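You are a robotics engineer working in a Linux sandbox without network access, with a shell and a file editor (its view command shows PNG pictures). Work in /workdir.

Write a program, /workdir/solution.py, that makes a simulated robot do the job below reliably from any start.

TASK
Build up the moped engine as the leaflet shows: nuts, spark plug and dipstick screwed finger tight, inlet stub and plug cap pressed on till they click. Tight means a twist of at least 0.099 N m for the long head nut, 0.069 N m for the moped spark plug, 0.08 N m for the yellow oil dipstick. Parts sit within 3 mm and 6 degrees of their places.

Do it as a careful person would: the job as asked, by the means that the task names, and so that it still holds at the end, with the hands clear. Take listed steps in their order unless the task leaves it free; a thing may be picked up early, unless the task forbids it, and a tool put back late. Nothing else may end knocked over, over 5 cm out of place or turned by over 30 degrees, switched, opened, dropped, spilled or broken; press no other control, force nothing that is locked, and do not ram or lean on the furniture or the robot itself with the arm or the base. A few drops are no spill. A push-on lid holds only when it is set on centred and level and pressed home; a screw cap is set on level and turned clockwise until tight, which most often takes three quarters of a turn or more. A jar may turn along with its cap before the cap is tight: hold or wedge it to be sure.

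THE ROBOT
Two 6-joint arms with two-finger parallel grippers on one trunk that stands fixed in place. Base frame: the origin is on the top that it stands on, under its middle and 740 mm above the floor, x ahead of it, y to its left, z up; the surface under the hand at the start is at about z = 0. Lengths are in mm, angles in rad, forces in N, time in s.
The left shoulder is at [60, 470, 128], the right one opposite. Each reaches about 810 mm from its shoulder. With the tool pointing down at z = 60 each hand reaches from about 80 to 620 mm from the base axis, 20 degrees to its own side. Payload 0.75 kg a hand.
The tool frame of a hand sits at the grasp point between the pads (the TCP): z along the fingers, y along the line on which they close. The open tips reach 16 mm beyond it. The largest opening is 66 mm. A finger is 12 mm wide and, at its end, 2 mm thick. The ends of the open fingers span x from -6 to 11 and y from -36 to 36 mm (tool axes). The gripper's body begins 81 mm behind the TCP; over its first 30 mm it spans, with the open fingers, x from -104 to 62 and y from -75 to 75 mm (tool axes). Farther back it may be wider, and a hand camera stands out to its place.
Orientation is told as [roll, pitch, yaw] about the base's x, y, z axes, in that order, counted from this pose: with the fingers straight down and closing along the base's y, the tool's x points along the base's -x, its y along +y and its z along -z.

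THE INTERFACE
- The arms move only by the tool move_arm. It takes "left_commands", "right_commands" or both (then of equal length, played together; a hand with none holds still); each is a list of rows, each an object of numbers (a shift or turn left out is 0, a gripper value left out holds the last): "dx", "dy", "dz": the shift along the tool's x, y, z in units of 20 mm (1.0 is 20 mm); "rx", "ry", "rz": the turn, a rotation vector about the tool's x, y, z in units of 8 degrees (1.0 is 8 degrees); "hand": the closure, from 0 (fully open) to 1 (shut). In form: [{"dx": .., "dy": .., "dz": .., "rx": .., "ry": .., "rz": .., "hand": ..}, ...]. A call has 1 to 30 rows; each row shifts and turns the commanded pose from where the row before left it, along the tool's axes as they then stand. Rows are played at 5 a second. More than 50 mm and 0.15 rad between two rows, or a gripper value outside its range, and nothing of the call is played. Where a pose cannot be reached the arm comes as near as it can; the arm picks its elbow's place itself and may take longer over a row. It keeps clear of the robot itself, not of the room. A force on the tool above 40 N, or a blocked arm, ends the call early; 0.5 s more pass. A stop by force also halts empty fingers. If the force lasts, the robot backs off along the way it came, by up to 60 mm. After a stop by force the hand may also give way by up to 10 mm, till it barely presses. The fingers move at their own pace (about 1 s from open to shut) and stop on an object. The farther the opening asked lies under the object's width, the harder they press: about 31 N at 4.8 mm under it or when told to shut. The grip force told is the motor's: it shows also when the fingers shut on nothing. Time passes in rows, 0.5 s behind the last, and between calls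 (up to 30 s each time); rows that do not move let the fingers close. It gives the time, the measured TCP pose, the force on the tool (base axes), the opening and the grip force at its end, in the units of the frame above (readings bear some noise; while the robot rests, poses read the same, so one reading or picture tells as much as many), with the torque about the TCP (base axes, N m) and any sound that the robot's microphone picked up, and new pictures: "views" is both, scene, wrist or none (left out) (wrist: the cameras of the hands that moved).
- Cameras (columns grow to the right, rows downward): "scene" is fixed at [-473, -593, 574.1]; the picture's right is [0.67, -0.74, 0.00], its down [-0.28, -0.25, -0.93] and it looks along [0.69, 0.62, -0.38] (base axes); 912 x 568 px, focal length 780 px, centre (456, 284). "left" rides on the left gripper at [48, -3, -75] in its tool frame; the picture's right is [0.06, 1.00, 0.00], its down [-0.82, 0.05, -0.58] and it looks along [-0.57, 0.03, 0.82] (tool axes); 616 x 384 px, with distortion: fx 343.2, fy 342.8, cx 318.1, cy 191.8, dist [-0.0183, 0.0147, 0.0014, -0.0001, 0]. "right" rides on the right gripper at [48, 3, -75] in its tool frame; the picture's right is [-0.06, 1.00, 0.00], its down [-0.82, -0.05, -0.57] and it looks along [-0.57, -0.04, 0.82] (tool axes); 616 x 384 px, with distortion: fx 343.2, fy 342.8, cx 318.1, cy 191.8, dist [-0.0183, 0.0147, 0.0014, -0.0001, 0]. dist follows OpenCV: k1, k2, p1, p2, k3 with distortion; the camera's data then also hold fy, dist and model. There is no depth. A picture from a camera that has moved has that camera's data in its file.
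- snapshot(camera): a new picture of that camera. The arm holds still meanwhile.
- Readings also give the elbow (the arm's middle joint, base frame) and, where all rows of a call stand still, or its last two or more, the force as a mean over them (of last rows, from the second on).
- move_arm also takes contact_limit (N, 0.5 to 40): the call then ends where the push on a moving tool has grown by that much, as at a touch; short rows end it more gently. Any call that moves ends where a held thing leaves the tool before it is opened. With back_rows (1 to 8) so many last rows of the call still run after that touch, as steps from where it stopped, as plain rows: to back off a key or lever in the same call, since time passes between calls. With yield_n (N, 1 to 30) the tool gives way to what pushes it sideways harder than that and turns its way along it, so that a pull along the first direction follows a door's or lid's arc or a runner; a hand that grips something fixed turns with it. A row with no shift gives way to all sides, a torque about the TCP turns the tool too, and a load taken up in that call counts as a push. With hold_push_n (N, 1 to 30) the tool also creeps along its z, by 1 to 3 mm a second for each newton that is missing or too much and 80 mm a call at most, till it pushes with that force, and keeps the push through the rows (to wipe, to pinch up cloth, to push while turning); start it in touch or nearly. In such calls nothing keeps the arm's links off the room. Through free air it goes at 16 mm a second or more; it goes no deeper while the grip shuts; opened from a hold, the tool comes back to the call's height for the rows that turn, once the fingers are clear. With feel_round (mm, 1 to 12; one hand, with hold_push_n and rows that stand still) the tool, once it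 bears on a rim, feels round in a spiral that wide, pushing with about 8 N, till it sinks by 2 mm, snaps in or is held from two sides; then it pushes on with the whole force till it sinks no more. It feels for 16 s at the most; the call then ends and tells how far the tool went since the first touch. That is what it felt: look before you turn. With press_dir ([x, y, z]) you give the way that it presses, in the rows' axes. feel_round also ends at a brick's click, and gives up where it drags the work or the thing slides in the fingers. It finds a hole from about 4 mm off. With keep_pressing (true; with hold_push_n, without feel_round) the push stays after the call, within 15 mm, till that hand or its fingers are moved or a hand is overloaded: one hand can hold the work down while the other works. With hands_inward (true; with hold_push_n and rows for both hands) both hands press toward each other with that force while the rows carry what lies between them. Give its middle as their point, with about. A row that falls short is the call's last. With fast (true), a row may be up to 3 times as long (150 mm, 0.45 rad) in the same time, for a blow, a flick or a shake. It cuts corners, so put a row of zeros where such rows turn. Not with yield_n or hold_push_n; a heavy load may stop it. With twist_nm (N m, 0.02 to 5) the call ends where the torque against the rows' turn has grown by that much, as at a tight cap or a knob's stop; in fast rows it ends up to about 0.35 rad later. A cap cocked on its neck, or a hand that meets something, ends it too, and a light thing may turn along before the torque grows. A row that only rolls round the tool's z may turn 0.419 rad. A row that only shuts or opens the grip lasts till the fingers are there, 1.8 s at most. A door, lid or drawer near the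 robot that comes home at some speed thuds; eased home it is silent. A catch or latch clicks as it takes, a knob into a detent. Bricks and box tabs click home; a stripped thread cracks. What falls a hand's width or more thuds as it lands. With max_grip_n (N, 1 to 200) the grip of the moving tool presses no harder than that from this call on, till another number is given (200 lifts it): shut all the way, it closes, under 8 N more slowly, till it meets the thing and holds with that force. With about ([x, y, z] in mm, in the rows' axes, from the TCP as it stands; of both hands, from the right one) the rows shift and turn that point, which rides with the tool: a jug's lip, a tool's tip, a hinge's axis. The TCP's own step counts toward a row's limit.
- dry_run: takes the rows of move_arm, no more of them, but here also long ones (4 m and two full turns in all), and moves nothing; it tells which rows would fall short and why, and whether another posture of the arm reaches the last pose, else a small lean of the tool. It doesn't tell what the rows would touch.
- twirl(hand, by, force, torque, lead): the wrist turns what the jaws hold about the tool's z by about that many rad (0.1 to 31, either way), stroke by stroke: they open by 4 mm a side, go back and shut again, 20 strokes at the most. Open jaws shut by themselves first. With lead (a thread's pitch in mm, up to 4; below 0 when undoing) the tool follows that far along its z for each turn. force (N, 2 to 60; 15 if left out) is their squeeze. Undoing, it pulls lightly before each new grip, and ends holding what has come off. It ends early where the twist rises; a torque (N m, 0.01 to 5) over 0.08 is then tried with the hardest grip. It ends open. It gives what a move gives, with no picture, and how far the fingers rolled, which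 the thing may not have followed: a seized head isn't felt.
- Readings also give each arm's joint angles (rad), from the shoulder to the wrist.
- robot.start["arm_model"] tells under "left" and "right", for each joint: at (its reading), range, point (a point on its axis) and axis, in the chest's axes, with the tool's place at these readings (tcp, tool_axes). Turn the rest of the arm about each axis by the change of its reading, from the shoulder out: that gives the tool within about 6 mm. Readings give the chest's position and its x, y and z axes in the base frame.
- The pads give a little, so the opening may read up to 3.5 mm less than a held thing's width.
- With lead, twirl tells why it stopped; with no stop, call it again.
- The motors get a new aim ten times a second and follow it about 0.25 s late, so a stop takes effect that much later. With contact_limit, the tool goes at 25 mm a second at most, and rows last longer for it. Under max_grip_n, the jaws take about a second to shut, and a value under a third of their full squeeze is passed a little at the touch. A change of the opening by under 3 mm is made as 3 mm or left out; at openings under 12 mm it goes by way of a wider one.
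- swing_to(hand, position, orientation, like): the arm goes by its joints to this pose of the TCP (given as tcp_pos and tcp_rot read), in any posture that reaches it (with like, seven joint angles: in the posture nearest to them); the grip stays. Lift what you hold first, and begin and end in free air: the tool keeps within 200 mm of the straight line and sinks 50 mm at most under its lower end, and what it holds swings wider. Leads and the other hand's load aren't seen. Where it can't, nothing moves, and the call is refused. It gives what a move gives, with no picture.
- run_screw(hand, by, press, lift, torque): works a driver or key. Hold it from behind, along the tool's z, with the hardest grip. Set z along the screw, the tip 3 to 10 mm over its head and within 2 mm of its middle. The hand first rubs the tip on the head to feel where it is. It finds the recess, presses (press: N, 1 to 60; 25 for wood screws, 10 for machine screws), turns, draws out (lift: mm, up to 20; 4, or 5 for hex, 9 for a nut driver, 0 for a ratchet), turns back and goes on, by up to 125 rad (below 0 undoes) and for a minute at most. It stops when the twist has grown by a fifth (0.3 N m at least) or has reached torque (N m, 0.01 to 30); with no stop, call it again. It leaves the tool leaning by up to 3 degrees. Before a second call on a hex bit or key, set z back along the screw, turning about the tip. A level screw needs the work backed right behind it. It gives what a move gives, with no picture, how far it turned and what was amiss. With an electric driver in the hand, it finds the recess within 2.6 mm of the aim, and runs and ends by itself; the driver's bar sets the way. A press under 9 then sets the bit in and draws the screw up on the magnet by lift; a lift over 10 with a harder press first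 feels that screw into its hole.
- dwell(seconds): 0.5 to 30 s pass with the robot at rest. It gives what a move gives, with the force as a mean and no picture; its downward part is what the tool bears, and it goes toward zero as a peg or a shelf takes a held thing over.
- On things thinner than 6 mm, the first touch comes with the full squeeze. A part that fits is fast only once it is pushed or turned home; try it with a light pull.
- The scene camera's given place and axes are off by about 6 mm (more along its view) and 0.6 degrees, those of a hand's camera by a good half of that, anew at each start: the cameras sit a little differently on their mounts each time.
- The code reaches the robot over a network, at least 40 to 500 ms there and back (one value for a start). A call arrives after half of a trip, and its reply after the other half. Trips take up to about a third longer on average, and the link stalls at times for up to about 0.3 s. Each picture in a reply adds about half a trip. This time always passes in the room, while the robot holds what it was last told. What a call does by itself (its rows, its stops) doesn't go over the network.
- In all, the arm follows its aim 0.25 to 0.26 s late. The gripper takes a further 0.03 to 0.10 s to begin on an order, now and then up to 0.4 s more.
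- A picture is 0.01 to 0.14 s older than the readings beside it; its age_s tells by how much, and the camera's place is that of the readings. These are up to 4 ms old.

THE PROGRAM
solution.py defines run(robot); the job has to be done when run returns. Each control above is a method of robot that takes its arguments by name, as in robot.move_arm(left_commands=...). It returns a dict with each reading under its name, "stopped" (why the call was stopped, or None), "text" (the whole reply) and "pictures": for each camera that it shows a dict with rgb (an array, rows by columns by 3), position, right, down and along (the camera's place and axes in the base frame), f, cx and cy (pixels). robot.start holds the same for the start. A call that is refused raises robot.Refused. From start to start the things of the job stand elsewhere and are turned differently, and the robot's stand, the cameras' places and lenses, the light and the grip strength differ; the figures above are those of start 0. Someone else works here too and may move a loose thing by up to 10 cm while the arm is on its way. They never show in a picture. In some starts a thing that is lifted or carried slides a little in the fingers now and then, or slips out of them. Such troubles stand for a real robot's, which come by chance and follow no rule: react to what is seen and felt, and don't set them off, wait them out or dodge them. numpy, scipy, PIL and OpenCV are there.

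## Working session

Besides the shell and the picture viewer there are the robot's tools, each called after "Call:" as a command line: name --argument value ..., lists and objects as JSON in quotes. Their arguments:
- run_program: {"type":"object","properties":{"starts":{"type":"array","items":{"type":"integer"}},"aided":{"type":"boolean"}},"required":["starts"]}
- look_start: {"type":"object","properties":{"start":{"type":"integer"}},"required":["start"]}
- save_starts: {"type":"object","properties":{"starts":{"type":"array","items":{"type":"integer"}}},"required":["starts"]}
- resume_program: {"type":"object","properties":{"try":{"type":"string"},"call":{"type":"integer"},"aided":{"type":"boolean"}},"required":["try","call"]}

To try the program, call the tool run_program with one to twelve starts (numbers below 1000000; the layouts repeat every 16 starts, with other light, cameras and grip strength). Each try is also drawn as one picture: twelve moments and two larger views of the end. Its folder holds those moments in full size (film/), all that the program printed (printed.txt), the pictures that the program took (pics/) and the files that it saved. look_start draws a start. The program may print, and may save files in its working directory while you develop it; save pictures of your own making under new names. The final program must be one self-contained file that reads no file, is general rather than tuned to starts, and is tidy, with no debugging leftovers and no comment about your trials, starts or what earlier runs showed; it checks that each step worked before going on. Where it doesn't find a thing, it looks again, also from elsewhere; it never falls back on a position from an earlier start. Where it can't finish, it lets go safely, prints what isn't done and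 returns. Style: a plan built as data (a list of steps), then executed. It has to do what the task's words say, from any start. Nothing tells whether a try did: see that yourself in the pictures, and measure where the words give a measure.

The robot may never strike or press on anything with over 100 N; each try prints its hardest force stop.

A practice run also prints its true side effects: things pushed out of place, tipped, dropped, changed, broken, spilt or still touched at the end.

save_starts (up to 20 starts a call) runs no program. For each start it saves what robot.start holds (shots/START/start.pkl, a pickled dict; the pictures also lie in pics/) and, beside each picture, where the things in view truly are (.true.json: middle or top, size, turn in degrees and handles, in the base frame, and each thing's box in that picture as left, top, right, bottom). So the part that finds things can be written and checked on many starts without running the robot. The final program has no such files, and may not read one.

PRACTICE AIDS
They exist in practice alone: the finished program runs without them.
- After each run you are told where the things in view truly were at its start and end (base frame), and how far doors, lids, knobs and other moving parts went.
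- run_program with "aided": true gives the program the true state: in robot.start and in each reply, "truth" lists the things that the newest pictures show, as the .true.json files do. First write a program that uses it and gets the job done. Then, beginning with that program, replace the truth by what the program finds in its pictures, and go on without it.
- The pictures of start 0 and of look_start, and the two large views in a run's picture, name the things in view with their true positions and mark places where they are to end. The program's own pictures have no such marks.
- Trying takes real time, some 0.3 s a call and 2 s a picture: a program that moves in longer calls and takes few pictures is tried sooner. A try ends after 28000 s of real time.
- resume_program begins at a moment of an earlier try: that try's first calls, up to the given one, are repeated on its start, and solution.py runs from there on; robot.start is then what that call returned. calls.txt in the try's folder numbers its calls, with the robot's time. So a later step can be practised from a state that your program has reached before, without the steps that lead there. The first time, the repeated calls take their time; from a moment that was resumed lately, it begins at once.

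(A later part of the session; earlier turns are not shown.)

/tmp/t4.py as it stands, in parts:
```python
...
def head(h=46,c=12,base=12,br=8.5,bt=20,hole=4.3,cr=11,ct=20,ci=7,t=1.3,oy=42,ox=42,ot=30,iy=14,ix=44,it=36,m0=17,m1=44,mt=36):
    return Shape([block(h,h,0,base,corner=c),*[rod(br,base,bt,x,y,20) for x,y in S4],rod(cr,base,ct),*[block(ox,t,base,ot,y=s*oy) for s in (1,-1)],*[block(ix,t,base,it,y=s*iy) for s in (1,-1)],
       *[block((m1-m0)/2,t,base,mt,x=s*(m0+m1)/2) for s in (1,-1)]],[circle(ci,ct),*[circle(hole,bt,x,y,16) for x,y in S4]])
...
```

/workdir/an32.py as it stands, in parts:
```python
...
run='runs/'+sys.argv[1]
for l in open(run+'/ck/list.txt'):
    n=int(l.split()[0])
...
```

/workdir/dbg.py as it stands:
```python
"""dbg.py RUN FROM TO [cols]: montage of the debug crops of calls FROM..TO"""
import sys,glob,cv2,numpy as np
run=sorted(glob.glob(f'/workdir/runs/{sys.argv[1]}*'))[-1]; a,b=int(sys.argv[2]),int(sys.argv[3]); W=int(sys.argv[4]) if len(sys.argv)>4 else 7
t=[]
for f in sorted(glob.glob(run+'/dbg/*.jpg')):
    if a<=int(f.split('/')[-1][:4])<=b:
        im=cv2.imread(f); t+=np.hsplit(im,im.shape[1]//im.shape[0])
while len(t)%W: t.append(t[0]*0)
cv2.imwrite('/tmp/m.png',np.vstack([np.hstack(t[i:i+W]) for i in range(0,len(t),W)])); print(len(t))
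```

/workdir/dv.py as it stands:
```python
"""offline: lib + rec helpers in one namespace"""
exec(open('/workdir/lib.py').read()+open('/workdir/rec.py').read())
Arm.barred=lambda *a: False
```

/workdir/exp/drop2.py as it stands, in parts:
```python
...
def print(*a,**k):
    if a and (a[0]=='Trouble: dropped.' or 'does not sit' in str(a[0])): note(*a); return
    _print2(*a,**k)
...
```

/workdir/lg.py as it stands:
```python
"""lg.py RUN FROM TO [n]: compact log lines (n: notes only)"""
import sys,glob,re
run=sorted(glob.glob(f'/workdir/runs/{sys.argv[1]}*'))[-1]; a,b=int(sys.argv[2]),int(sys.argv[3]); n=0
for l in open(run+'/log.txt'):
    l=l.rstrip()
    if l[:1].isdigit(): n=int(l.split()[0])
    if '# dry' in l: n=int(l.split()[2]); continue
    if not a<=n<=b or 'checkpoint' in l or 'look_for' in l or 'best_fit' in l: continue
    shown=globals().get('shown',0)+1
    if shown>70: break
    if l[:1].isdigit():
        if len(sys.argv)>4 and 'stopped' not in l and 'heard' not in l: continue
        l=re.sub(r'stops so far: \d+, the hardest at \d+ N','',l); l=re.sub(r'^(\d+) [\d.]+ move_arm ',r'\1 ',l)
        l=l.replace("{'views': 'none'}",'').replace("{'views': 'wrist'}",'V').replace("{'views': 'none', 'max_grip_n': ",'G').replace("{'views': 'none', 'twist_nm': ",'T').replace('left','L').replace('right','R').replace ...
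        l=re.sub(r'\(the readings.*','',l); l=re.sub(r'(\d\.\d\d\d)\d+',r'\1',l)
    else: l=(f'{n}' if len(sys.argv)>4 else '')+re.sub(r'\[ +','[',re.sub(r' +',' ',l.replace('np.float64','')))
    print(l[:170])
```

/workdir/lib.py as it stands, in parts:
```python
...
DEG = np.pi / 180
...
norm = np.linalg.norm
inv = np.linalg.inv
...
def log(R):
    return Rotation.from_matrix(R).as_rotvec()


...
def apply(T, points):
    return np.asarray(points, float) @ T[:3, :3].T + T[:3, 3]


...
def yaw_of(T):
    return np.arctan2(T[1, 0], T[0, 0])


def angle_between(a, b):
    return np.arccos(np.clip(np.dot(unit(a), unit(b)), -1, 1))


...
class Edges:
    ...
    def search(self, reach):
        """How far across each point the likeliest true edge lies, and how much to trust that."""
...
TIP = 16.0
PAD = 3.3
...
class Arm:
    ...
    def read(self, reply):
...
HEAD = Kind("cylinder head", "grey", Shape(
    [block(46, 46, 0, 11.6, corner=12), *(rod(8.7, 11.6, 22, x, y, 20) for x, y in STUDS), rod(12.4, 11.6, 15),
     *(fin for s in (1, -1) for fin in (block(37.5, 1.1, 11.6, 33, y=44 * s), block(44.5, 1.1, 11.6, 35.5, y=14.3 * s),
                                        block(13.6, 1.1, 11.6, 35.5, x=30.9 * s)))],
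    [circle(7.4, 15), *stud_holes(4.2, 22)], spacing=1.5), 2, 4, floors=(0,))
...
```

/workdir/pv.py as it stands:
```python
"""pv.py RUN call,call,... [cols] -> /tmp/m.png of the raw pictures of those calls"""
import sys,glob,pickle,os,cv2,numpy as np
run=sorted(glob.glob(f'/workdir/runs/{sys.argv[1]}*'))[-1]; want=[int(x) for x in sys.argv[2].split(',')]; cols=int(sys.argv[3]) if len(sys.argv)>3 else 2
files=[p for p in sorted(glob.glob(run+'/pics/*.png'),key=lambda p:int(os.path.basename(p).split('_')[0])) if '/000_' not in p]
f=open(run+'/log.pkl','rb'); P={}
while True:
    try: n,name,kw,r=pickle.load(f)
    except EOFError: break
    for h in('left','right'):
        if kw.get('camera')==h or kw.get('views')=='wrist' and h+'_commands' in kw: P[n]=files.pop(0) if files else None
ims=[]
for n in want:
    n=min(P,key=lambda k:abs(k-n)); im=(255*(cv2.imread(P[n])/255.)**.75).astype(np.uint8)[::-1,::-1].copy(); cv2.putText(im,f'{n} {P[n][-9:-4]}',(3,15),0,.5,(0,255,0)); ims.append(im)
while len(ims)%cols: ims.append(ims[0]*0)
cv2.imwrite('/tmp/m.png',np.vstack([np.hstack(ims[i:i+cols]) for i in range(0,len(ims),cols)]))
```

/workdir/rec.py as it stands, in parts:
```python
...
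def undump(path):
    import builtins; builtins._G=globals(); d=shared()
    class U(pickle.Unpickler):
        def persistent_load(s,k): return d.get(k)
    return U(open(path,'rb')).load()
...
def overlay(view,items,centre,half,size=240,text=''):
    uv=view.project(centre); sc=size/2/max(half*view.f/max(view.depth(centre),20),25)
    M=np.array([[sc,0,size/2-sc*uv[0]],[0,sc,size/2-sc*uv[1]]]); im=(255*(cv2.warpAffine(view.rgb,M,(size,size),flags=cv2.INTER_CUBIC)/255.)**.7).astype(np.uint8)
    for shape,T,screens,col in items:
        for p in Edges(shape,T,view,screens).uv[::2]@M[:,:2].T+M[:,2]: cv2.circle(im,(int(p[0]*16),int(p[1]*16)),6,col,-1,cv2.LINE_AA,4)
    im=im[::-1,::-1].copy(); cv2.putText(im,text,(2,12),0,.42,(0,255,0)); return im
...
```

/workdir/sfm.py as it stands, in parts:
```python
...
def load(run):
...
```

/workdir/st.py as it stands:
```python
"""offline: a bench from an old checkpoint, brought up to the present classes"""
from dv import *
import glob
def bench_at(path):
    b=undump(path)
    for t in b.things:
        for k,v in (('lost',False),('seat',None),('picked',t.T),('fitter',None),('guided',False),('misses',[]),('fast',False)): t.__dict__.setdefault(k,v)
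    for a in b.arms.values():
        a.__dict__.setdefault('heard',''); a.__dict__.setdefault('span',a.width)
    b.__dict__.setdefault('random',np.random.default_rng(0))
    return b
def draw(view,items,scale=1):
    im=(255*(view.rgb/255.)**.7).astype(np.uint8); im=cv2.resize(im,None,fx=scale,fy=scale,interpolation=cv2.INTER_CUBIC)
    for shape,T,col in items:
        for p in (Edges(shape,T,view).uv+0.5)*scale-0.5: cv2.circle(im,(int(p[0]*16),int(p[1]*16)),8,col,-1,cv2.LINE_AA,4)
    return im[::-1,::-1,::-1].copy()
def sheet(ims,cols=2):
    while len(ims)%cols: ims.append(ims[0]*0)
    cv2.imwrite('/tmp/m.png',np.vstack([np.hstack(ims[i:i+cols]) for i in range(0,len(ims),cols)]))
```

View /tmp/m.png

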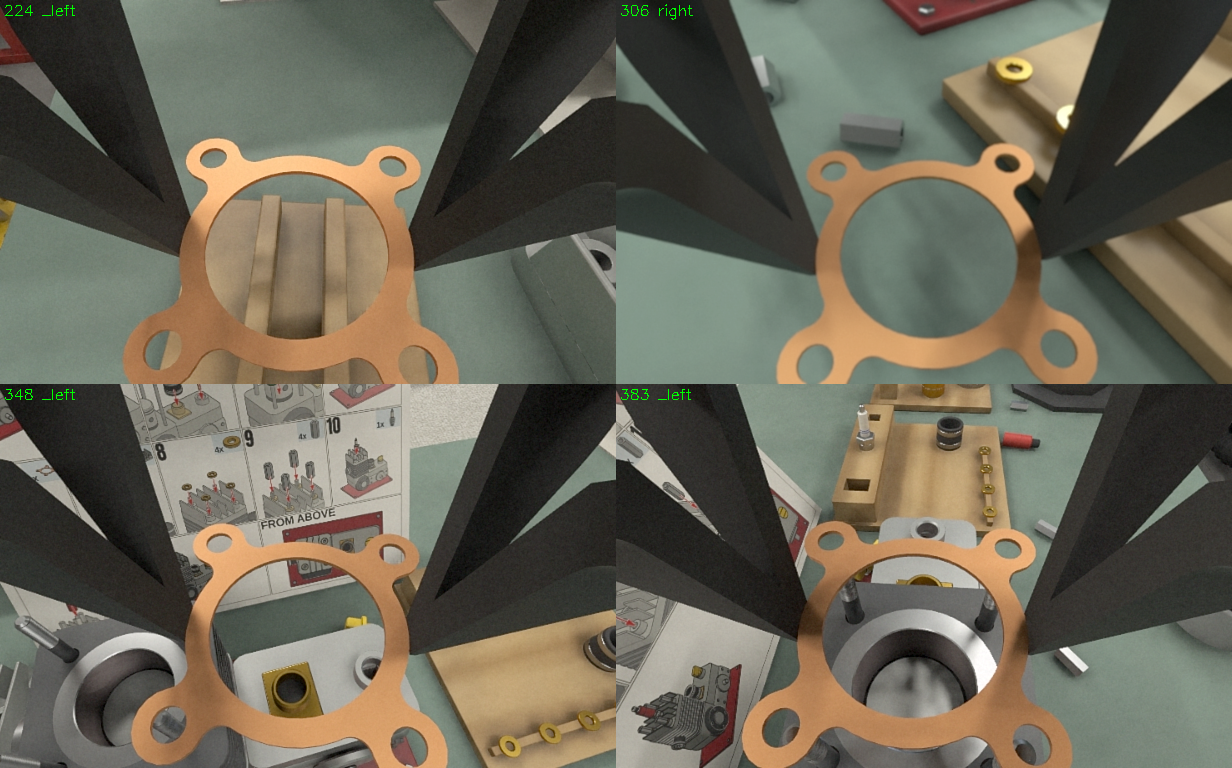

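```bash
cd /workdir && for d in src_bak_ctx*; do echo $d $(find $d -type f | wc -l); done; grep -rn 'GASKET_HOLDS =' -A1 src_bak_ctx1[0-5] runs/037_start8/solution.py runs/033_start1/solution.py | cut -c1-250; grep -n 'squeeze' runs/037_start8/solution.py | cut -c1-200; for r in runs/036*/printed.txt; do echo $r; cut -c1-300 $r | head -5; done; grep -h -o '[a-z]* [a-z]* gasket [a-z ]*\.' runs/03[2357]*/printed.txt runs/029*/printed.txt | sort | uniq -c
```

```text
src_bak_ctx10 15
src_bak_ctx11 15
src_bak_ctx12 0
src_bak_ctx13 0
src_bak_ctx14 0
src_bak_ctx15 0
src_bak_ctx16 15
src_bak_ctx8 15
src_bak_ctx9 15
1258:    mount it. squeeze and weight are in N.
1261:    def __init__(self, top, low=(), spare=(), stands=True, leans=(0,), squeeze=200, weight=0.0):
1263:        self.stands, self.leans, self.squeeze, self.weight = stands, np.radians(leans), squeeze, weight
1269:    STUB: Holds(Waist(17, 36), [Waist(6, 36)], [Waist(25, 36), Waist(16, 31.7, lengthwise=True)], squeeze=8),
1770:        arm.set_fingers(0, HOLDS[part.kind].squeeze)
runs/036_start13/printed.txt

 green base gasket 18: w 61.1 15.7 NO 1, NO 1, NO 1, | w 61.1 16.2 NO 0, NO 1, ok 0, | 
 copper head gasket 18: w 61.1 15.7 ok 1, | w 61.1 16.0 GAVE UP the copper head gasket slipped out of the fingers
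runs/036_start14/printed.txt

 green base gasket 200: w 60.8 27.1 ok 0, ok 0, NO 0, | w 60.8 27.2 ok 0, ok 0, ok 0, | 
 copper head gasket 200: w 60.8 26.6 ok 3, | w 60.8 27.2 ok 1, | 
runs/036_start15/printed.txt

 green base gasket 12: w 61.5 9.9 ok 0, GAVE UP the green base gasket cannot be brought to its seat
runs/036_start6/printed.txt

 green base gasket 12: w 61.4 11.6 ok 1, ok 2, GAVE UP the green base gasket cannot be brought to its seat
runs/036_start7/printed.txt

 green base gasket 18: w 61.0 15.7 ok 0, ok 3, | w 61.0 16.0 ok 0, ok 1, ok 0, | 
 copper head gasket 18: w 61.0 15.9 ok 3, | w 61.2 15.3 ok 0, ok 0, ok 0, | 
runs/036_start8/printed.txt

 green base gasket 200: w 60.8 33.1 ok 0, ok 1, ok 0, | w 60.8 33.6 ok 2, ok 0, NO 16, | 
 copper head gasket 200: w 60.8 33.2 ok 1, ok 0, | w 60.8 32.8 ok 3, ok 1, GAVE UP the copper head gasket slipped out of the fingers
      1 copper head gasket does not go in.
     13 copper head gasket is not to be found.
      2 copper head gasket slipped out of the fingers.
     34 green base gasket cannot be brought to its seat.
     23 green base gasket does not get into the right hand.
      5 green base gasket does not go in.
      1 green base gasket does not sit on its seat.
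      1 green base gasket is not to be found.
     13 green base gasket slipped out of the fingers.
```

```bash
cd /workdir && python3 lg.py 049_start10 268 345 | grep -v -E 'sight|pick|fit (look_for|refit)' | grep -E '#|60\.|59\.|61\.|stopped' | cut -c1-140 | head -48; echo;  python3 lg.py 049_start11 170 190 | grep -v -E 'sight|pick|fit (look_for|refit)' | grep -E '#|60\.|59\.|61\.|stopped' | cut -c1-140 | head -30
```

```text
275 L 2 G200} [327.8 450.7 37.5] [0.7 0.7 3.2] [-0.03 -0.06 0.01] 60.8 33.4
276 L 7 V [327.2 449.8 70.8] [-0.4 0.5 -2.1] [0.0 -0.05 -0.01] 60.8 32.6
 # held moved [0. 0.4 0.7] [0.3 -0.4 -0.1] off plan [0.4 0.4 0.6] [0.3 -0.3 -0.1] q0.59
278 L 26 V [202.8 103.5 258.3] [0.9 -2.4 1.3] [-0.05 0.01 0.0] 60.8 32.5
280 L 10 V [374.8 104.4 244.6] [-3.9 4.0 -2.3] [-0.02 -0.02 0.04] 60.8 32.3
 # fit line_up moved [0.1 -0. -0.3] [0.2 -0. -0.3] q0.67 n943
282 L 12 V [289.6 102.4 234.2] [3.7 -3.5 1.9] [0.03 -0.02 -0.01] 60.8 33.1
 # held moved [-0. 0. -0.1] [-0. 0.1 0.1] off plan [0.4 0.4 0.5] [0.3 -0.2 -0. ] q0.59
283 L 3  [289.0 102.3 231.3] [2.7 -4.3 2.4] [0.04 -0.01 -0.04] 60.8 33.1
284 L 2  [287.5 102.6 231.9] [3.1 -4.6 1.7] [0.05 -0.01 -0.05] 60.8 33.2
285 L 7 V [287.3 102.7 223.0] [2.7 -3.3 2.7] [-0.01 0.01 0.01] 60.8 32.5
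 # held moved [-0.1 0. -0. ] [0.2 -6.3 -0.1] off plan [0.3 0.4 0.5] [0.4 -6.5 -0.1] q0.60
 # enter TROUBLE the green base gasket does not go in
 # Trouble: the green base gasket does not go in.
286 L 3  [287.0 104.0 234.7] [-3.0 3.9 -2.9] [-0.03 -0.02 -0.02] 60.8 32.8
 # held moved [-0. -0. -0.] [-0. -2.4 -0. ] off plan [0.2 0.4 0.5] [0.4 -8.9 -0.2] q0.63
291 R 18 V [388.1 -53.1 261.1] [-4.6 -3.0 -2.0] [-0.05 -0.04 -0.08] 24.0 0.0
 # witness [277, 279] sees [0.1 -0.5 -1. ] [0.1 0.2 -0.1] off plan [0.3 -0.1 -0.5] [0.6 -8.7 -0.2] q0.44
295 L 28 V [327.8 446.3 48.3] [1.5 0.8 1.1] [0.03 0.06 -0.08] 60.8 32.8
 # held moved [0. -0. 0.1] [-0.1 0. -0.1] off plan [0.3 0.4 0.6] [0.3 -8.9 -0.2] q0.64
296 L 4  [329.9 446.2 36.8] [1.5 -1.1 2.5] [0.05 0.09 0.04] 60.8 32.4
308 L 2 G200} [328.8 450.0 38.1] [-0.5 -0.6 3.0] [0.01 -0.03 -0.07] 60.8 32.6
309 L 7 V [328.9 448.7 71.0] [0.6 1.1 -2.4] [0.0 0.0 -0.03] 60.8 33.2
 # held moved [-0.1 0.4 0.8] [0.3 -0.4 0. ] off plan [0.6 0.4 1.2] [0.3 -0.3 0. ] q0.60
311 L 26 V [202.7 101.6 244.1] [1.9 -2.7 0.6] [0.0 0.08 -0.01] 60.8 32.7
313 L 10 V [375.6 103.3 247.2] [-4.1 4.2 -3.3] [-0.04 -0.02 0.06] 60.8 33.0
 # fit line_up moved [-0.4 -0. -0.1] [0.2 -0.2 -0.1] q0.59 n965
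315 L 12 V [288.4 101.1 236.0] [3.0 -4.3 2.6] [0.06 0.0 0.05] 60.8 33.4
 # held moved [-0. 0. -0.1] [0. 0.1 -0. ] off plan [0.6 0.4 1.2] [0.3 -0.1 0. ] q0.59
316 L 3  [287.5 101.6 232.5] [2.7 -3.7 1.9] [0.03 -0.04 -0.03] 60.8 33.2
317 L 2  [286.7 102.2 230.8] [2.6 -4.0 2.4] [0.05 -0.01 0.02] 60.8 33.4
318 L 7 V [286.9 102.6 224.3] [2.9 -4.2 2.8] [0.01 -0.01 0.03] 60.8 32.7
 # held moved [-0. 0. -0.] [0.1 -5.5 -0.1] off plan [0.5 0.4 1.2] [0.4 -5.6 -0. ] q0.60
 # enter TROUBLE the green base gasket does not go in
 # Trouble: the green base gasket does not go in.
319 L 3  [286.3 103.6 234.7] [-1.5 2.4 -3.0] [-0.05 -0.03 0.03] 60.8 33.1
 # held moved [-0. -0. 0.] [-0. -1.8 -0. ] off plan [0.5 0.4 1.2] [0.4 -7.4 -0.1] q0.63
 # witness [277, 278] sees [2.5 -0.5 -0.6] [0.1 0.4 0.1] off plan [3. -0.1 0.6] [0.5 -7. 0. ] q0.38
328 L 28 V [327.1 447.1 50.0] [1.1 0.1 1.6] [-0.03 0.03 -0.08] 60.8 33.2
 # held moved [0. -0. 0.1] [0. 0.1 -0. ] off plan [0.5 0.4 1.3] [0.4 -7.3 -0.1] q0.64
329 L 4  [328.2 447.2 37.1] [-0.3 -0.5 8.1] [-0.03 0.15 -0.03] 60.8 32.6

174 L 2 G200} [405.4 410.5 36.5] [0.0 0.2 2.9] [-0.02 -0.07 0.02] 61.0 26.1
175 L 7 V [405.4 409.7 68.5] [-0.6 0.5 -1.3] [0.04 -0.03 -0.01] 61.0 26.9
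 # held moved [0.4 -0.4 0.6] [0.1 -0.7 -0. ] off plan [0. -0.4 -0.3] [0.1 -0.6 -0. ] q0.58
177 L 28 V [203.7 97.1 253.3] [2.1 -4.4 1.6] [0.02 -0.04 -0.02] 61.0 25.9
179 L 11 V [359.8 147.1 269.6] [-3.5 2.8 -2.1] [-0.03 -0.06 -0.01] 61.0 26.6
 # fit line_up moved [-0.1 -0.6 0.6] [0.1 0. 0.1] q0.54 n245
181 L 14 V [290.7 96.5 230.9] [2.2 -3.3 1.6] [0.04 0.03 0.01] 61.0 25.6
 # held moved [-0. -0. -0.] [-0. 0.2 0. ] off plan [0. -0.4 -0.3] [0. -0.4 -0. ] q0.59
182 L 3  [288.6 96.4 227.9] [2.0 -4.6 0.2] [-0.05 0.01 0.02] 61.0 26.3
183 L 2  [288.5 96.7 228.0] [0.1 -1.2 -2.0] [-0.06 0.01 0.03] 61.0 26.2
184 L 2  [289.7 96.2 229.0] [2.0 -2.9 2.1] [0.02 0.08 0.04] 61.0 26.0
185 L 7 V [290.1 96.2 219.4] [-1.3 -0.6 1.3] [0.05 0.03 0.05] 61.0 26.1
 # held moved [0.2 0. -0.3] [0.5 6. 0.1] off plan [0.2 -0.4 -0.5] [0.5 5.5 0.1] q0.57
 # enter TROUBLE the copper head gasket does not go in
 # Trouble: the copper head gasket does not go in.
186 L 3  [290.7 95.9 233.4] [-1.8 2.8 -3.4] [-0.03 -0.04 0.0] 61.0 26.1
 # held moved [0. 0. 0.1] [-0. 0.1 -0. ] off plan [0.2 -0.4 -0.5] [0.5 5.6 0.1] q0.58
```

```bash
cd /workdir && python3 lg.py 049_start13 594 713 | grep -v -E 'fit (look_for|refit)|# pick' | grep -E '#| [2-9] |G200|stopped| 1[0-9]  ' | sed -E 's/TRUE (\[\[[^]]*\]).*/TRUE \1/' | cut -c1-150 | head -44
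```

```text
597 L 8 V [243.5 113.1 370.3] [-2.2 3.3 -3.5] [-0.04 -0.05 -0.02] 26.0 0.0  
 # sight washer 4 70 [266. 136. 196.] -> [([286.0, 132.0, 188.0], 26)] 1s TRUE [[225, -272, 22]
 # sight washer 3 34 [286. 132. 188.] -> [([286.0, 133.0, 186.0], 0), ([286.0, 133.0, 186.0], 0)] 2s TRUE [[225, -272, 22]
 # Trouble: the washer does not sit on its seat.
605 L 8 V [297.3 131.6 250.1] [2.2 -2.4 1.3] [0.04 -0.03 -0.01] 26.0 0.0  
 # sight washer 2 34 [286. 133. 186.] -> [([286.0, 133.0, 187.0], 0)] 0s TRUE [[225, -272, 22]
608 L 2 G200} [279.9 135.9 252.1] [1.8 -1.0 1.5] [0.06 0.0 0.0] 0.0 21.4  
610 L 15  [286.4 131.2 238.2] [-2.2 1.7 -1.8] [-0.01 0.03 -0.02] 0.0 22.4  
611 L 4  [289.0 128.4 214.3] [-1.5 -0.8 1.1] [-0.01 0.04 0.03] 0.0 22.3  
612 L 11  [292.5 130.3 211.3] [-1.2 1.2 -1.6] [-0.05 0.0 -0.01] 0.0 21.5  
613 L 4  [290.5 135.2 242.0] [-0.4 -0.3 -1.2] [0.01 -0.02 0.01] 0.0 22.1  
615 L 9 V [280.8 127.2 253.2] [1.6 -3.2 1.2] [0.02 0.07 -0.06] 0.0 21.5  
 # sight washer 2 34 [292. 136. 187.] -> [([288.0, 133.0, 187.0], 0)] 0s TRUE [[225, -272, 22]
 # drag True
```

```bash
cd /workdir && sed -i "s/if not a<=n<=b or 'checkpoint' in l/if not a<=n<=b or ('# pick' in l and len(sys.argv)<5) or 'checkpoint' in l/" lg.py; python3 lg.py 049_start13 594 640 | grep -v -E 'fit (look_for|refit)' | grep -E '#| [2-9] |G200|stopped| 1[0-9]  ' | sed -E 's/TRUE (\[\[[^]]*\]).*/TRUE \1/' | cut -c1-150 | head -44
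```

```text
597 L 8 V [243.5 113.1 370.3] [-2.2 3.3 -3.5] [-0.04 -0.05 -0.02] 26.0 0.0  
 # sight washer 4 70 [266. 136. 196.] -> [([286.0, 132.0, 188.0], 26)] 1s TRUE [[225, -272, 22]
 # sight washer 3 34 [286. 132. 188.] -> [([286.0, 133.0, 186.0], 0), ([286.0, 133.0, 186.0], 0)] 2s TRUE [[225, -272, 22]
 # Trouble: the washer does not sit on its seat.
605 L 8 V [297.3 131.6 250.1] [2.2 -2.4 1.3] [0.04 -0.03 -0.01] 26.0 0.0  
 # sight washer 2 34 [286. 133. 186.] -> [([286.0, 133.0, 187.0], 0)] 0s TRUE [[225, -272, 22]
608 L 2 G200} [279.9 135.9 252.1] [1.8 -1.0 1.5] [0.06 0.0 0.0] 0.0 21.4  
610 L 15  [286.4 131.2 238.2] [-2.2 1.7 -1.8] [-0.01 0.03 -0.02] 0.0 22.4  
611 L 4  [289.0 128.4 214.3] [-1.5 -0.8 1.1] [-0.01 0.04 0.03] 0.0 22.3  
612 L 11  [292.5 130.3 211.3] [-1.2 1.2 -1.6] [-0.05 0.0 -0.01] 0.0 21.5  
613 L 4  [290.5 135.2 242.0] [-0.4 -0.3 -1.2] [0.01 -0.02 0.01] 0.0 22.1  
615 L 9 V [280.8 127.2 253.2] [1.6 -3.2 1.2] [0.02 0.07 -0.06] 0.0 21.5  
 # sight washer 2 34 [292. 136. 187.] -> [([288.0, 133.0, 187.0], 0)] 0s TRUE [[225, -272, 22]
 # drag True
618 L 2 G200} [284.9 114.8 254.6] [-0.7 1.0 -0.5] [-0.01 -0.04 0.05] 0.0 22.3  
620 L 13  [282.3 129.0 238.8] [2.0 -2.7 0.8] [-0.01 -0.01 0.03] 0.0 22.1  
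621 L 4  [284.6 126.9 215.1] [-0.2 -0.1 1.8] [0.04 0.03 0.06] 0.0 21.6  
622 L 11  [286.8 129.6 210.2] [-0.6 -0.3 -1.6] [-0.04 0.03 -0.02] 0.0 22.4  
623 L 4  [283.7 133.8 243.4] [-0.8 -0.6 -1.5] [-0.02 -0.04 0.05] 0.0 21.6  
625 L 8 V [278.8 130.1 253.3] [1.5 -0.1 -1.1] [0.03 0.01 -0.01] 0.0 21.6  
628 L 6 V [282.4 134.1 253.2] [1.3 -2.9 0.8] [-0.05 -0.03 -0.06] 0.0 22.2  
 # sight washer 2 34 [294. 137. 187.] -> [([290.0, 134.0, 186.0], 0)] 0s TRUE [[225, -272, 22]
 # drag True
629 L 2 G200} [282.2 134.5 252.9] [1.0 -1.4 0.1] [-0.03 -0.02 -0.06] 22.0 0.0  
632 L 4  [289.2 123.1 225.9] [-0.5 1.0 12.7] [0.02 -0.02 0.05] 21.7 0.0  
633 L 2  [289.2 123.0 225.9] [-1.1 1.8 21.0] [0.02 -0.08 0.02] 21.4 0.2  
634 L 2  [289.4 122.9 225.8] [-4.0 5.2 28.3] [-0.17 -0.16 0.07] 21.1 0.0  
635 L 2  [289.5 122.6 225.8] [-4.6 6.7 34.6] [-0.02 -0.14 -0.09] 20.8 0.1  
636 L 4  [289.1 123.2 225.9] [-0.9 1.4 2.8] [-0.05 -0.02 -0.02] 22.0 0.0 stopped in row 4 (L hand): the force on the tool passed its limit at 45 N 
 # bring TROUBLE the left arm was stopped in row 4 (left hand): the force on the tool passed its limit at 45 N (the readings are from after the stop);
 # Trouble: the left arm was stopped in row 4 (left hand): the force on the tool passed its limit at 45 N (the readings are from after the stop); the 
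638 L 4  [288.1 126.3 244.7] [-1.3 3.5 -1.3] [-0.03 0.03 0.01] 22.3 0.0  
640 L 8 V [284.3 113.4 238.8] [-1.6 3.3 -1.6] [-0.03 -0.01 0.04] 22.3 0.0  
```

```bash
cd /workdir && cat > an53.py <<'E'
"""an53.py RUN from to: tool tips in the engine frame"""
from st import *
run=sorted(glob.glob(f'runs/{sys.argv[1]}*'))[-1]; a,z=int(sys.argv[2]),int(sys.argv[3])
ck=max((int(p.split('/')[-1][:-4]) for p in glob.glob(run+'/ck/*.pkl')),key=lambda n:n if n<=a else -n); b=bench_at(f'{run}/ck/{ck}.pkl')
E=b.engine.T; head=next(t for t in b.things if t.kind is HEAD); print('head',(inv(E)@head.T)[:3,3],yaw_of(inv(E)@head.T)/DEG,'engine',E[:3,3])
f=open(run+'/log.pkl','rb')
while True:
    try: n,name,kw,r=pickle.load(f)
    except EOFError: break
    if a<=n<=z and name=='move_arm':
        arm=b.arms['left' if 'left_commands' in kw else 'right']; arm.load=None; arm.read(r); L=inv(E)@arm.tool; tip=apply(L,(PAD,0,TIP))
        if tip[2]<float(sys.argv[4] if len(sys.argv)>4 else 222): print(n,arm.hand[0],'tip',tip.round(1),'close',round(np.arctan2(L[1,1],L[0,1])/DEG),'lean',round(angle_between(L[:3,2],-Z)/DEG),'w',arm.width,'F',arm.wrench[:3])
E
OMP_NUM_THREADS=1 python3 an53.py 049_start13 605 712; python3 pv.py 049_start13 631,671,706,628 2
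```

```text
head [ -0.53  -0.03 173.35] -179.93324626469715 engine [293.63 106.05   0.07]
610 l tip [-12.2  28.3 220.5] close 92 lean 7 w 0.0 F [-2.2  1.7 -1.8]
611 l tip [ -9.4  26.  196.5] close 92 lean 7 w 0.0 F [-1.5 -0.8  1.1]
612 l tip [ -6.1  27.9 193.6] close 91 lean 7 w 0.0 F [-1.2  1.2 -1.6]
620 l tip [ -9.7  26.9 221.2] close -93 lean 5 w 0.0 F [ 2.  -2.7  0.8]
621 l tip [ -7.2  25.3 197.5] close -93 lean 5 w 0.0 F [-0.2 -0.1  1.8]
622 l tip [ -5.2  28.1 192.7] close -93 lean 4 w 0.0 F [-0.6 -0.3 -1.6]
631 l tip [ -6.6  25.8 215.4] close -25 lean 1 w 22.0 F [-2.4  3.1 -1.3]
632 l tip [ -5.1  25.3 208.3] close -25 lean 1 w 21.7 F [-0.5  1.  12.7]
633 l tip [ -5.   25.2 208.3] close -25 lean 1 w 21.4 F [-1.1  1.8 21. ]
634 l tip [ -4.7  25.1 208.2] close -25 lean 2 w 21.1 F [-4.   5.2 28.3]
635 l tip [ -4.6  24.8 208.1] close -25 lean 2 w 20.8 F [-4.6  6.7 34.6]
636 l tip [ -5.1  25.2 208.2] close -24 lean 2 w 22.0 F [-0.9  1.4  2.8]
640 l tip [ -8.4  18.9 221.7] close -31 lean 12 w 22.3 F [-1.6  3.3 -1.6]
642 l tip [-15.5  34.1 221.8] close 60 lean 13 w 22.3 F [ 2.  -2.6 -0.1]
645 l tip [ -5.7  36.4 206.1] close 92 lean 12 w 0.0 F [0.3 0.3 0.2]
646 l tip [ -5.3  27.7 188.2] close 92 lean 13 w 0.0 F [-0.5 -0.6  5.9]
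647 l tip [ -4.   28.6 189.5] close 92 lean 13 w 0.0 F [ 0.  -1.  -1.3]
648 l tip [ -4.3  28.5 193.2] close 92 lean 13 w 0.0 F [ 0.5 -0.3 -1.5]
649 l tip [ -4.   28.  194.5] close 92 lean 13 w 0.0 F [-0.3  0.5 -1. ]
650 l tip [ -2.1  24.3 193.1] close 92 lean 13 w 0.0 F [-1.3  0.8 -1.4]
651 l tip [ -2.7  33.8 220.6] close 92 lean 13 w 0.0 F [ 0.7  0.4 -1.4]
658 l tip [ -6.8  33.6 209.8] close 92 lean 10 w 0.0 F [ 0.6 -0.8  1.9]
659 l tip [ -8.2  27.2 188.5] close 92 lean 10 w 0.0 F [0.4 0.  2.1]
660 l tip [ -6.9  28.3 192.8] close 92 lean 11 w 0.0 F [ 0.1 -0.8 -2.6]
661 l tip [ -6.4  26.8 197.2] close 92 lean 12 w 0.0 F [-0.2  0.4 -1.5]
662 l tip [ -2.7  23.9 192.2] close 92 lean 11 w 0.0 F [-1.   0.7 -1. ]
663 l tip [ -3.7  31.2 221.6] close 92 lean 11 w 0.0 F [-0.1 -0.2 -1.7]
670 l tip [ -1.4  25.2 210.1] close 96 lean 1 w 22.0 F [-1.9  3.  -1.7]
671 l tip [ -1.1  24.8 208.4] close 97 lean 2 w 22.0 F [ 1.5 -1.1 12.5]
672 l tip [ -1.2  24.7 208.3] close 97 lean 2 w 22.0 F [ 0.3  1.7 20.8]
673 l tip [ -1.2  24.5 208.3] close 97 lean 2 w 21.7 F [-0.6  2.2 27. ]
674 l tip [ -1.3  24.8 208.3] close 97 lean 2 w 22.3 F [ 0.2  2.9 23.3]
675 l tip [ -1.1  24.7 208.2] close 97 lean 3 w 22.0 F [-0.7  1.5  3.7]
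684 l tip [ -0.   29.4 216.7] close 91 lean 10 w 0.0 F [-1.8  2.5 -1.7]
685 l tip [  0.   25.5 190.7] close 91 lean 10 w 0.0 F [ 0.  -0.1  0.6]
686 l tip [  1.3  26.5 197.7] close 92 lean 11 w 0.0 F [ 1.  -3.1  0.2]
687 l tip [  2.2  25.4 198.6] close 92 lean 12 w 0.0 F [ 2.1 -2.5  1. ]
688 l tip [  4.4  29.1 197.8] close 91 lean 11 w 0.0 F [-0.3  0.1 -1.7]
696 l tip [ -0.3  30.4 219.4] close 89 lean 4 w 0.0 F [ 0.9 -2.  -0.4]
697 l tip [  0.2  29.1 191.8] close 89 lean 3 w 0.0 F [ 0.  -1.1  1.3]
698 l tip [  1.3  28.1 194.9] close 89 lean 3 w 0.0 F [-1.9  2.7 -1.5]
699 l tip [ -3.2  30.8 199.6] close 89 lean 4 w 0.0 F [-2.2  1.9 -0.8]
707 l tip [ -0.4  27.8 212.5] close 173 lean 1 w 22.0 F [-1.1  1.2 -0.3]
708 l tip [ -2.4  31.1 196.6] close 173 lean 0 w 21.7 F [ 4.1 -3.9  4.3]
709 l tip [ -1.9  29.9 196.8] close 173 lean 1 w 22.0 F [-0.3 -0.7  0.8]
710 l tip [ -3.   27.8 189.1] close 173 lean 1 w 22.0 F [ 0.1 -0.1 18.1]
711 l tip [ -2.8  30.2 212.5] close 173 lean 1 w 22.0 F [-2.2  2.5 -1.1]
```

View /tmp/m.png

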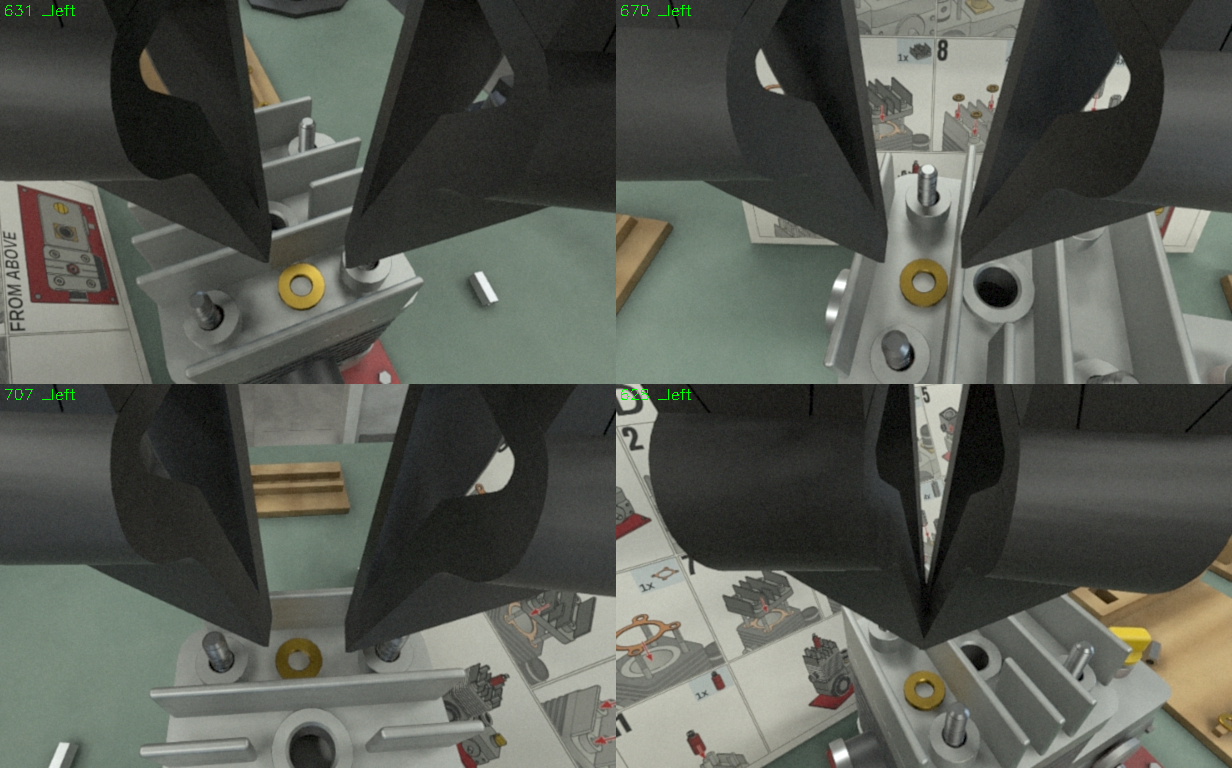

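```bash
cd /workdir && cat > an54.py <<'E'
"""an54.py RUN from to: sightings in the engine frame, drags and troubles"""
from st import *
import re,ast
run=sorted(glob.glob(f'runs/{sys.argv[1]}*'))[-1]; a,z=int(sys.argv[2]),int(sys.argv[3])
b=bench_at(f'{run}/ck/'+open(run+'/ck/list.txt').read().split()[0]+'.pkl'); E=inv(b.engine.T); n=0; out=[]
for l in open(run+'/log.txt'):
    if l[:1].isdigit(): n=int(l.split()[0]); continue
    if not a<=n<=z: continue
    if '# sight' in l:
        m=re.search(r'sight \D+ (\d+) (\d+) .*-> (\[.*?\]) \d+s',l); r=ast.literal_eval(m[3])
        out.append(f'{n}:r{m[2]}'+(f'{apply(E,r[0][0]).round().astype(int).tolist()}t{r[0][1]}'.replace(' ','') if r else '-'))
    elif '# drag True' in l: out.append('DRAG')
    elif '# Trouble' in l: out.append('!'+l.split(':',1)[1].strip()[4:28])
    elif 'held moved' in l and out[-1:]!=['held']: out.append('held')
print(run[5:],*out)
E
export OMP_NUM_THREADS=1; for a in "9 406 560" "14 443 530" "11 861 1094" "15 477 560" "10 482 580" "10 725 774" "8 1063 1175" "8 812 849" "11 289 330" "11 462 500" "11 669 700" "12 234 280" "12 455 500" "14 254 300" "15 783 881" "9 690 740"; do python3 an54.py 049_start$a; done 2>&1 | cut -c1-700
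```

```text
049_start9 !ped. 421:r70[19,-60,93]t24 429:r34[18,-60,95]t17 !washer does not sit on i 434:r34[18,-60,95]t18 445:r34- 455:r70[24,-60,94]t15 463:r34[24,-60,94]t17 DRAG 473:r34- 482:r70[31,-67,92]t0 489:r34[31,-67,93]t0 DRAG !fingers missed the washe 504:r34[31,-67,93]t0 518:r34- 528:r70[31,-68,92]t0 539:r34[31,-68,92]t0 DRAG 554:r34[38,-96,92]t0 DRAG
049_start14 !ped. 459:r70[88,-20,1]t0 468:r34[88,-20,1]t0 !washer does not sit on i 472:r34[88,-20,1]t0 !fingers missed the washe 485:r34[88,-20,1]t0 496:r34[99,-27,0]t0 DRAG 509:r34[104,-27,0]t0 DRAG held
049_start11 !ped. 876:r70[37,8,192]t51 884:r34[37,7,193]t63 !washer does not sit on i 889:r34[37,7,193]t64 900:r34- 912:r70[37,7,193]t50 920:r34[37,6,193]t57 DRAG 931:r34- 945:r70[38,9,182]t68 952:r34- 964:r130[38,7,192]t52 971:r34[37,7,192]t57 DRAG !left arm was stopped in  988:r34[38,6,192]t57 1002:r34- 1010:r70- 1021:r130- 1033:r200- 1045:r300- 1059:r450- 1071:r700- 1086:r1200[337,430,11]t51 1094:r34-
049_start15 !ped. 492:r70[-33,-96,91]t0 499:r34[-33,-96,91]t0 !washer does not sit on i 503:r34[-33,-96,90]t0 516:r34[-36,-99,92]t0 DRAG held
049_start10 !ped. 496:r70[56,-10,9]t0 502:r34[56,-10,10]t0 !washer does not sit on i 506:r34[56,-10,10]t0 517:r34- 526:r70[56,-14,27]t43 534:r34[56,-16,11]t0 DRAG !and can get at the washe 539:r34[55,-15,10]t0 !and can get at the washe 543:r34[55,-15,10]t0 554:r34[64,-16,10]t0 DRAG 567:r34[68,-20,8]t0 DRAG !fingers missed the washe
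049_start10 !ped. 740:r70[7,34,185]t0 746:r34[8,34,186]t0 !washer does not sit on i 750:r34[9,34,185]t0 760:r34[0,31,186]t0 DRAG held
049_start8 !ped. 1078:r70[9,-29,178]t48 1080:r34- 1092:r130[9,-29,178]t48 1094:r34- 1106:r200[9,-29,178]t48 1118:r300[9,-29,178]t47 1131:r450[11,-31,184]t0 1145:r700[11,-31,184]t0 1151:r34- 1157:r34- 1175:r1200[11,-31,184]t0
049_start8 !ped. 831:r70[29,-8,209]t0 837:r34[29,-7,211]t0 !washer does not sit on i 841:r34[29,-8,210]t0 held
049_start11 !ped. 308:r70[37,4,211]t0 317:r34[37,4,210]t0 !washer does not sit on i 321:r34[37,5,211]t0 held
049_start11 !ped. 476:r70[5,32,180]t64 482:r34- 491:r130[-1,31,187]t0 497:r34[0,32,186]t0 !washer does not sit on i
049_start11 !ped. 681:r70[70,60,10]t0 688:r34[70,60,10]t0 !washer does not sit on i 693:r34[70,60,10]t0
049_start12 !ped. 249:r70[-1,32,184]t0 256:r34[-1,32,187]t0 !washer does not sit on i 260:r34[-2,32,187]t0 held 278:r40[144,-377,3]t91
049_start12 !ped. 471:r70- 482:r130[110,-98,0]t0 489:r34[110,-98,0]t0 !washer does not sit on i 494:r34[110,-98,0]t0
049_start14 !ped. 267:r70[16,-9,209]t0 273:r34[15,-9,210]t0 !washer does not sit on i 277:r34[16,-9,209]t0 held
049_start15 !ped. 796:r70- 806:r130- 820:r200[-198,88,1]t0 828:r34[-198,88,1]t0 !washer does not sit on i 834:r34[-198,88,1]t0 !washer slipped out of th 856:r70[-198,88,1]t0 864:r34[-199,88,1]t0 held
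049_start9 !ped. 706:r70- 716:r130[111,-28,0]t0 725:r34[111,-28,0]t0 !washer does not sit on i 729:r34[111,-29,0]t0 held
```

```bash
cd /workdir && python3 dbg.py 049_start8 1078 1157 6
```

```text
24
```

View /tmp/m.png

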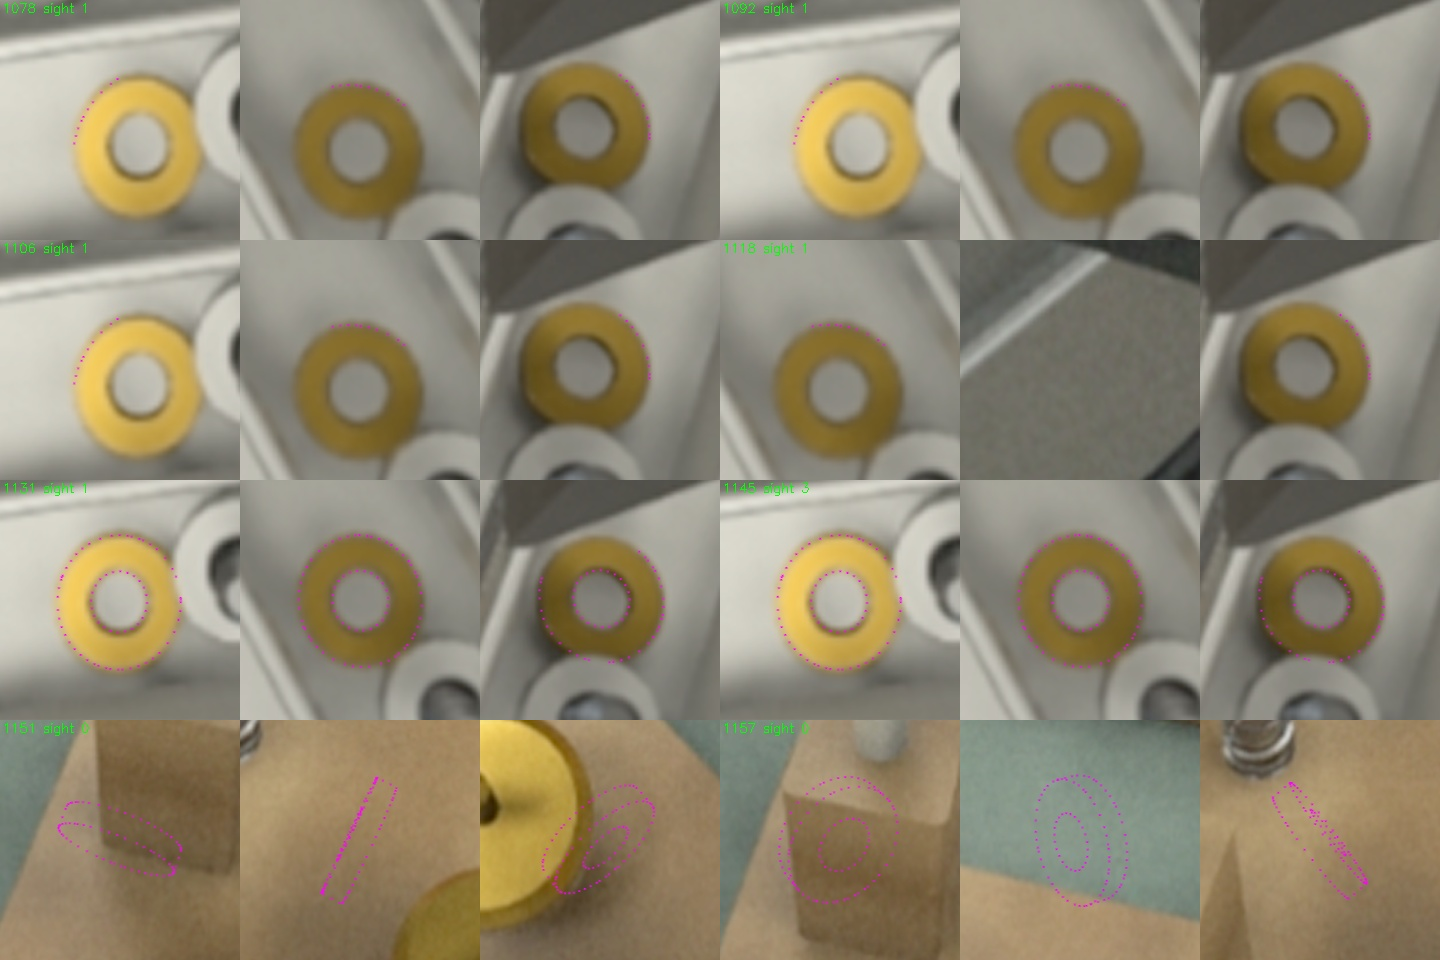

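```bash
cd /workdir && ls runs/049_start13/dbg/*search* runs/049_start9/dbg/*search* | xargs -n1 basename | tr '\n' ' '; export OMP_NUM_THREADS=1; for a in "8 897 1043" "9 604 680" "10 625 715" "11 372 450" "11 745 840" "11 547 660" "12 308 440" "14 342 430" "15 609 770" "13 760 1034" "9 780 864"; do python3 an54.py 049_start$a; done 2>&1 | cut -c1-520; cat > an55.py <<'E'
from st import *
ims=[]
for run,n,c in (('049_start13',760,(-1,-30,192)),('049_start9',780,(10,5,218))):
    f=[f for f in sorted(glob.glob(f'runs/{run}/dbg/*search.pkl')) if int(f.split('/')[-1][:4])>n][0]
    things,i,views,radius,ledges,tr=undump(f); E=things[1].T
    for v in views[:4]: ims.append(overlay(v,[],apply(E,(0,0,200)),60,380,f'{norm(v.eye-apply(E,c)):.0f}')[:,:,::-1])
sheet(ims,4)
E
python3 an55.py
```

```text
0274_search.pkl 0283_search.pkl 0343_search.pkl 0358_search.pkl 0367_search.pkl 0597_search.pkl 0603_search.pkl 0779_search.pkl 0792_search.pkl 0804_search.pkl 0812_search.pkl 0823_search.pkl 0835_search.pkl 0843_search.pkl 0854_search.pkl 0868_search.pkl 0876_search.pkl 1034_search.pkl 0203_search.pkl 0209_search.pkl 0421_search.pkl 0429_search.pkl 0455_search.pkl 0463_search.pkl 0482_search.pkl 0489_search.pkl 0528_search.pkl 0539_search.pkl 0618_search.pkl 0628_search.pkl 0634_search.pkl 0706_search.pkl 0716_search.pkl 0725_search.pkl 0793_search.pkl 0803_search.pkl 0813_search.pkl 0823_search.pkl 0836_search.pkl 0848_search.pkl 0864_search.pkl 049_start8 !ped. 910:r70[-23,-23,212]t0 916:r40- 927:r130[56,36,110]t96 935:r40- 946:r200- 958:r300- 971:r450[-350,-35,7]t89 981:r40[-350,-35,7]t88 !head nut does not sit on 988:r40[-350,-35,7]t88 held 1015:r40[-156,-65,6]t89 held
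049_start9 !ped. 618:r70- 628:r130[-121,-29,6]t91 634:r40[-121,-29,6]t90 !head nut does not sit on 640:r40[-122,-30,6]t90 held 678:r34[-158,-239,-1]t0
049_start10 !ped. 641:r70[-56,-81,23]t8 647:r40[-56,-80,20]t0 !head nut does not sit on 654:r40[-57,-80,21]t0 held 696:r34[-70,-295,18]t0 held 714:r34[-155,-24,1]t0
049_start11 !ped. 386:r70[-52,-13,99]t89 392:r40- 401:r130[-112,68,8]t90 407:r40[-112,68,8]t90 !head nut does not sit on 413:r40[-112,69,8]t89 held
049_start11 !ped. 757:r70- 765:r130- 779:r200[-151,-152,6]t92 785:r40[-152,-151,6]t89 !head nut does not sit on 789:r40[-152,-152,6]t90 held 805:r40[-149,-65,7]t90 held
049_start11 !ped. 561:r70- 570:r130- 583:r200- 596:r300- 609:r450[52,-398,18]t98 615:r59[51,-383,18]t90 !spark plug does not sit  619:r59[50,-383,18]t90 held 656:r34[-149,-140,0]t0
049_start12 !ped. 321:r70- 334:r130- 349:r200[131,43,7]t91 358:r40[131,43,7]t91 !head nut does not sit on 363:r40[131,43,7]t88 held 382:r40[-119,-140,5]t90 held 402:r40[-117,-142,5]t90 held
049_start14 !ped. 356:r70- 366:r130- 379:r200[-113,-182,5]t89 387:r40[-113,-182,5]t90 !head nut does not sit on 393:r40[-113,-182,5]t89 held
049_start15 !ped. 621:r70- 631:r130[-45,129,8]t88 637:r40[-44,129,8]t90 !head nut does not sit on 641:r40[-44,129,8]t91 held 662:r40[-168,-78,6]t90 held 681:r40[-156,-78,6]t91 held 700:r40[-158,-79,6]t90 held 719:r40[-158,-79,6]t91 held !head nut does not get in 737:r40[-157,-80,6]t90 held
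049_start13 !ped. 779:r70- 792:r130- 804:r200[-54,13,105]t61 812:r40- 823:r300- 835:r450[-50,327,37]t65 843:r40- 854:r700- 868:r1200[362,313,12]t94 876:r40- 1034:r40-
049_start9 !ped. 793:r70- 803:r130- 813:r200- 823:r300- 836:r450- 848:r700- 864:r1200-
```

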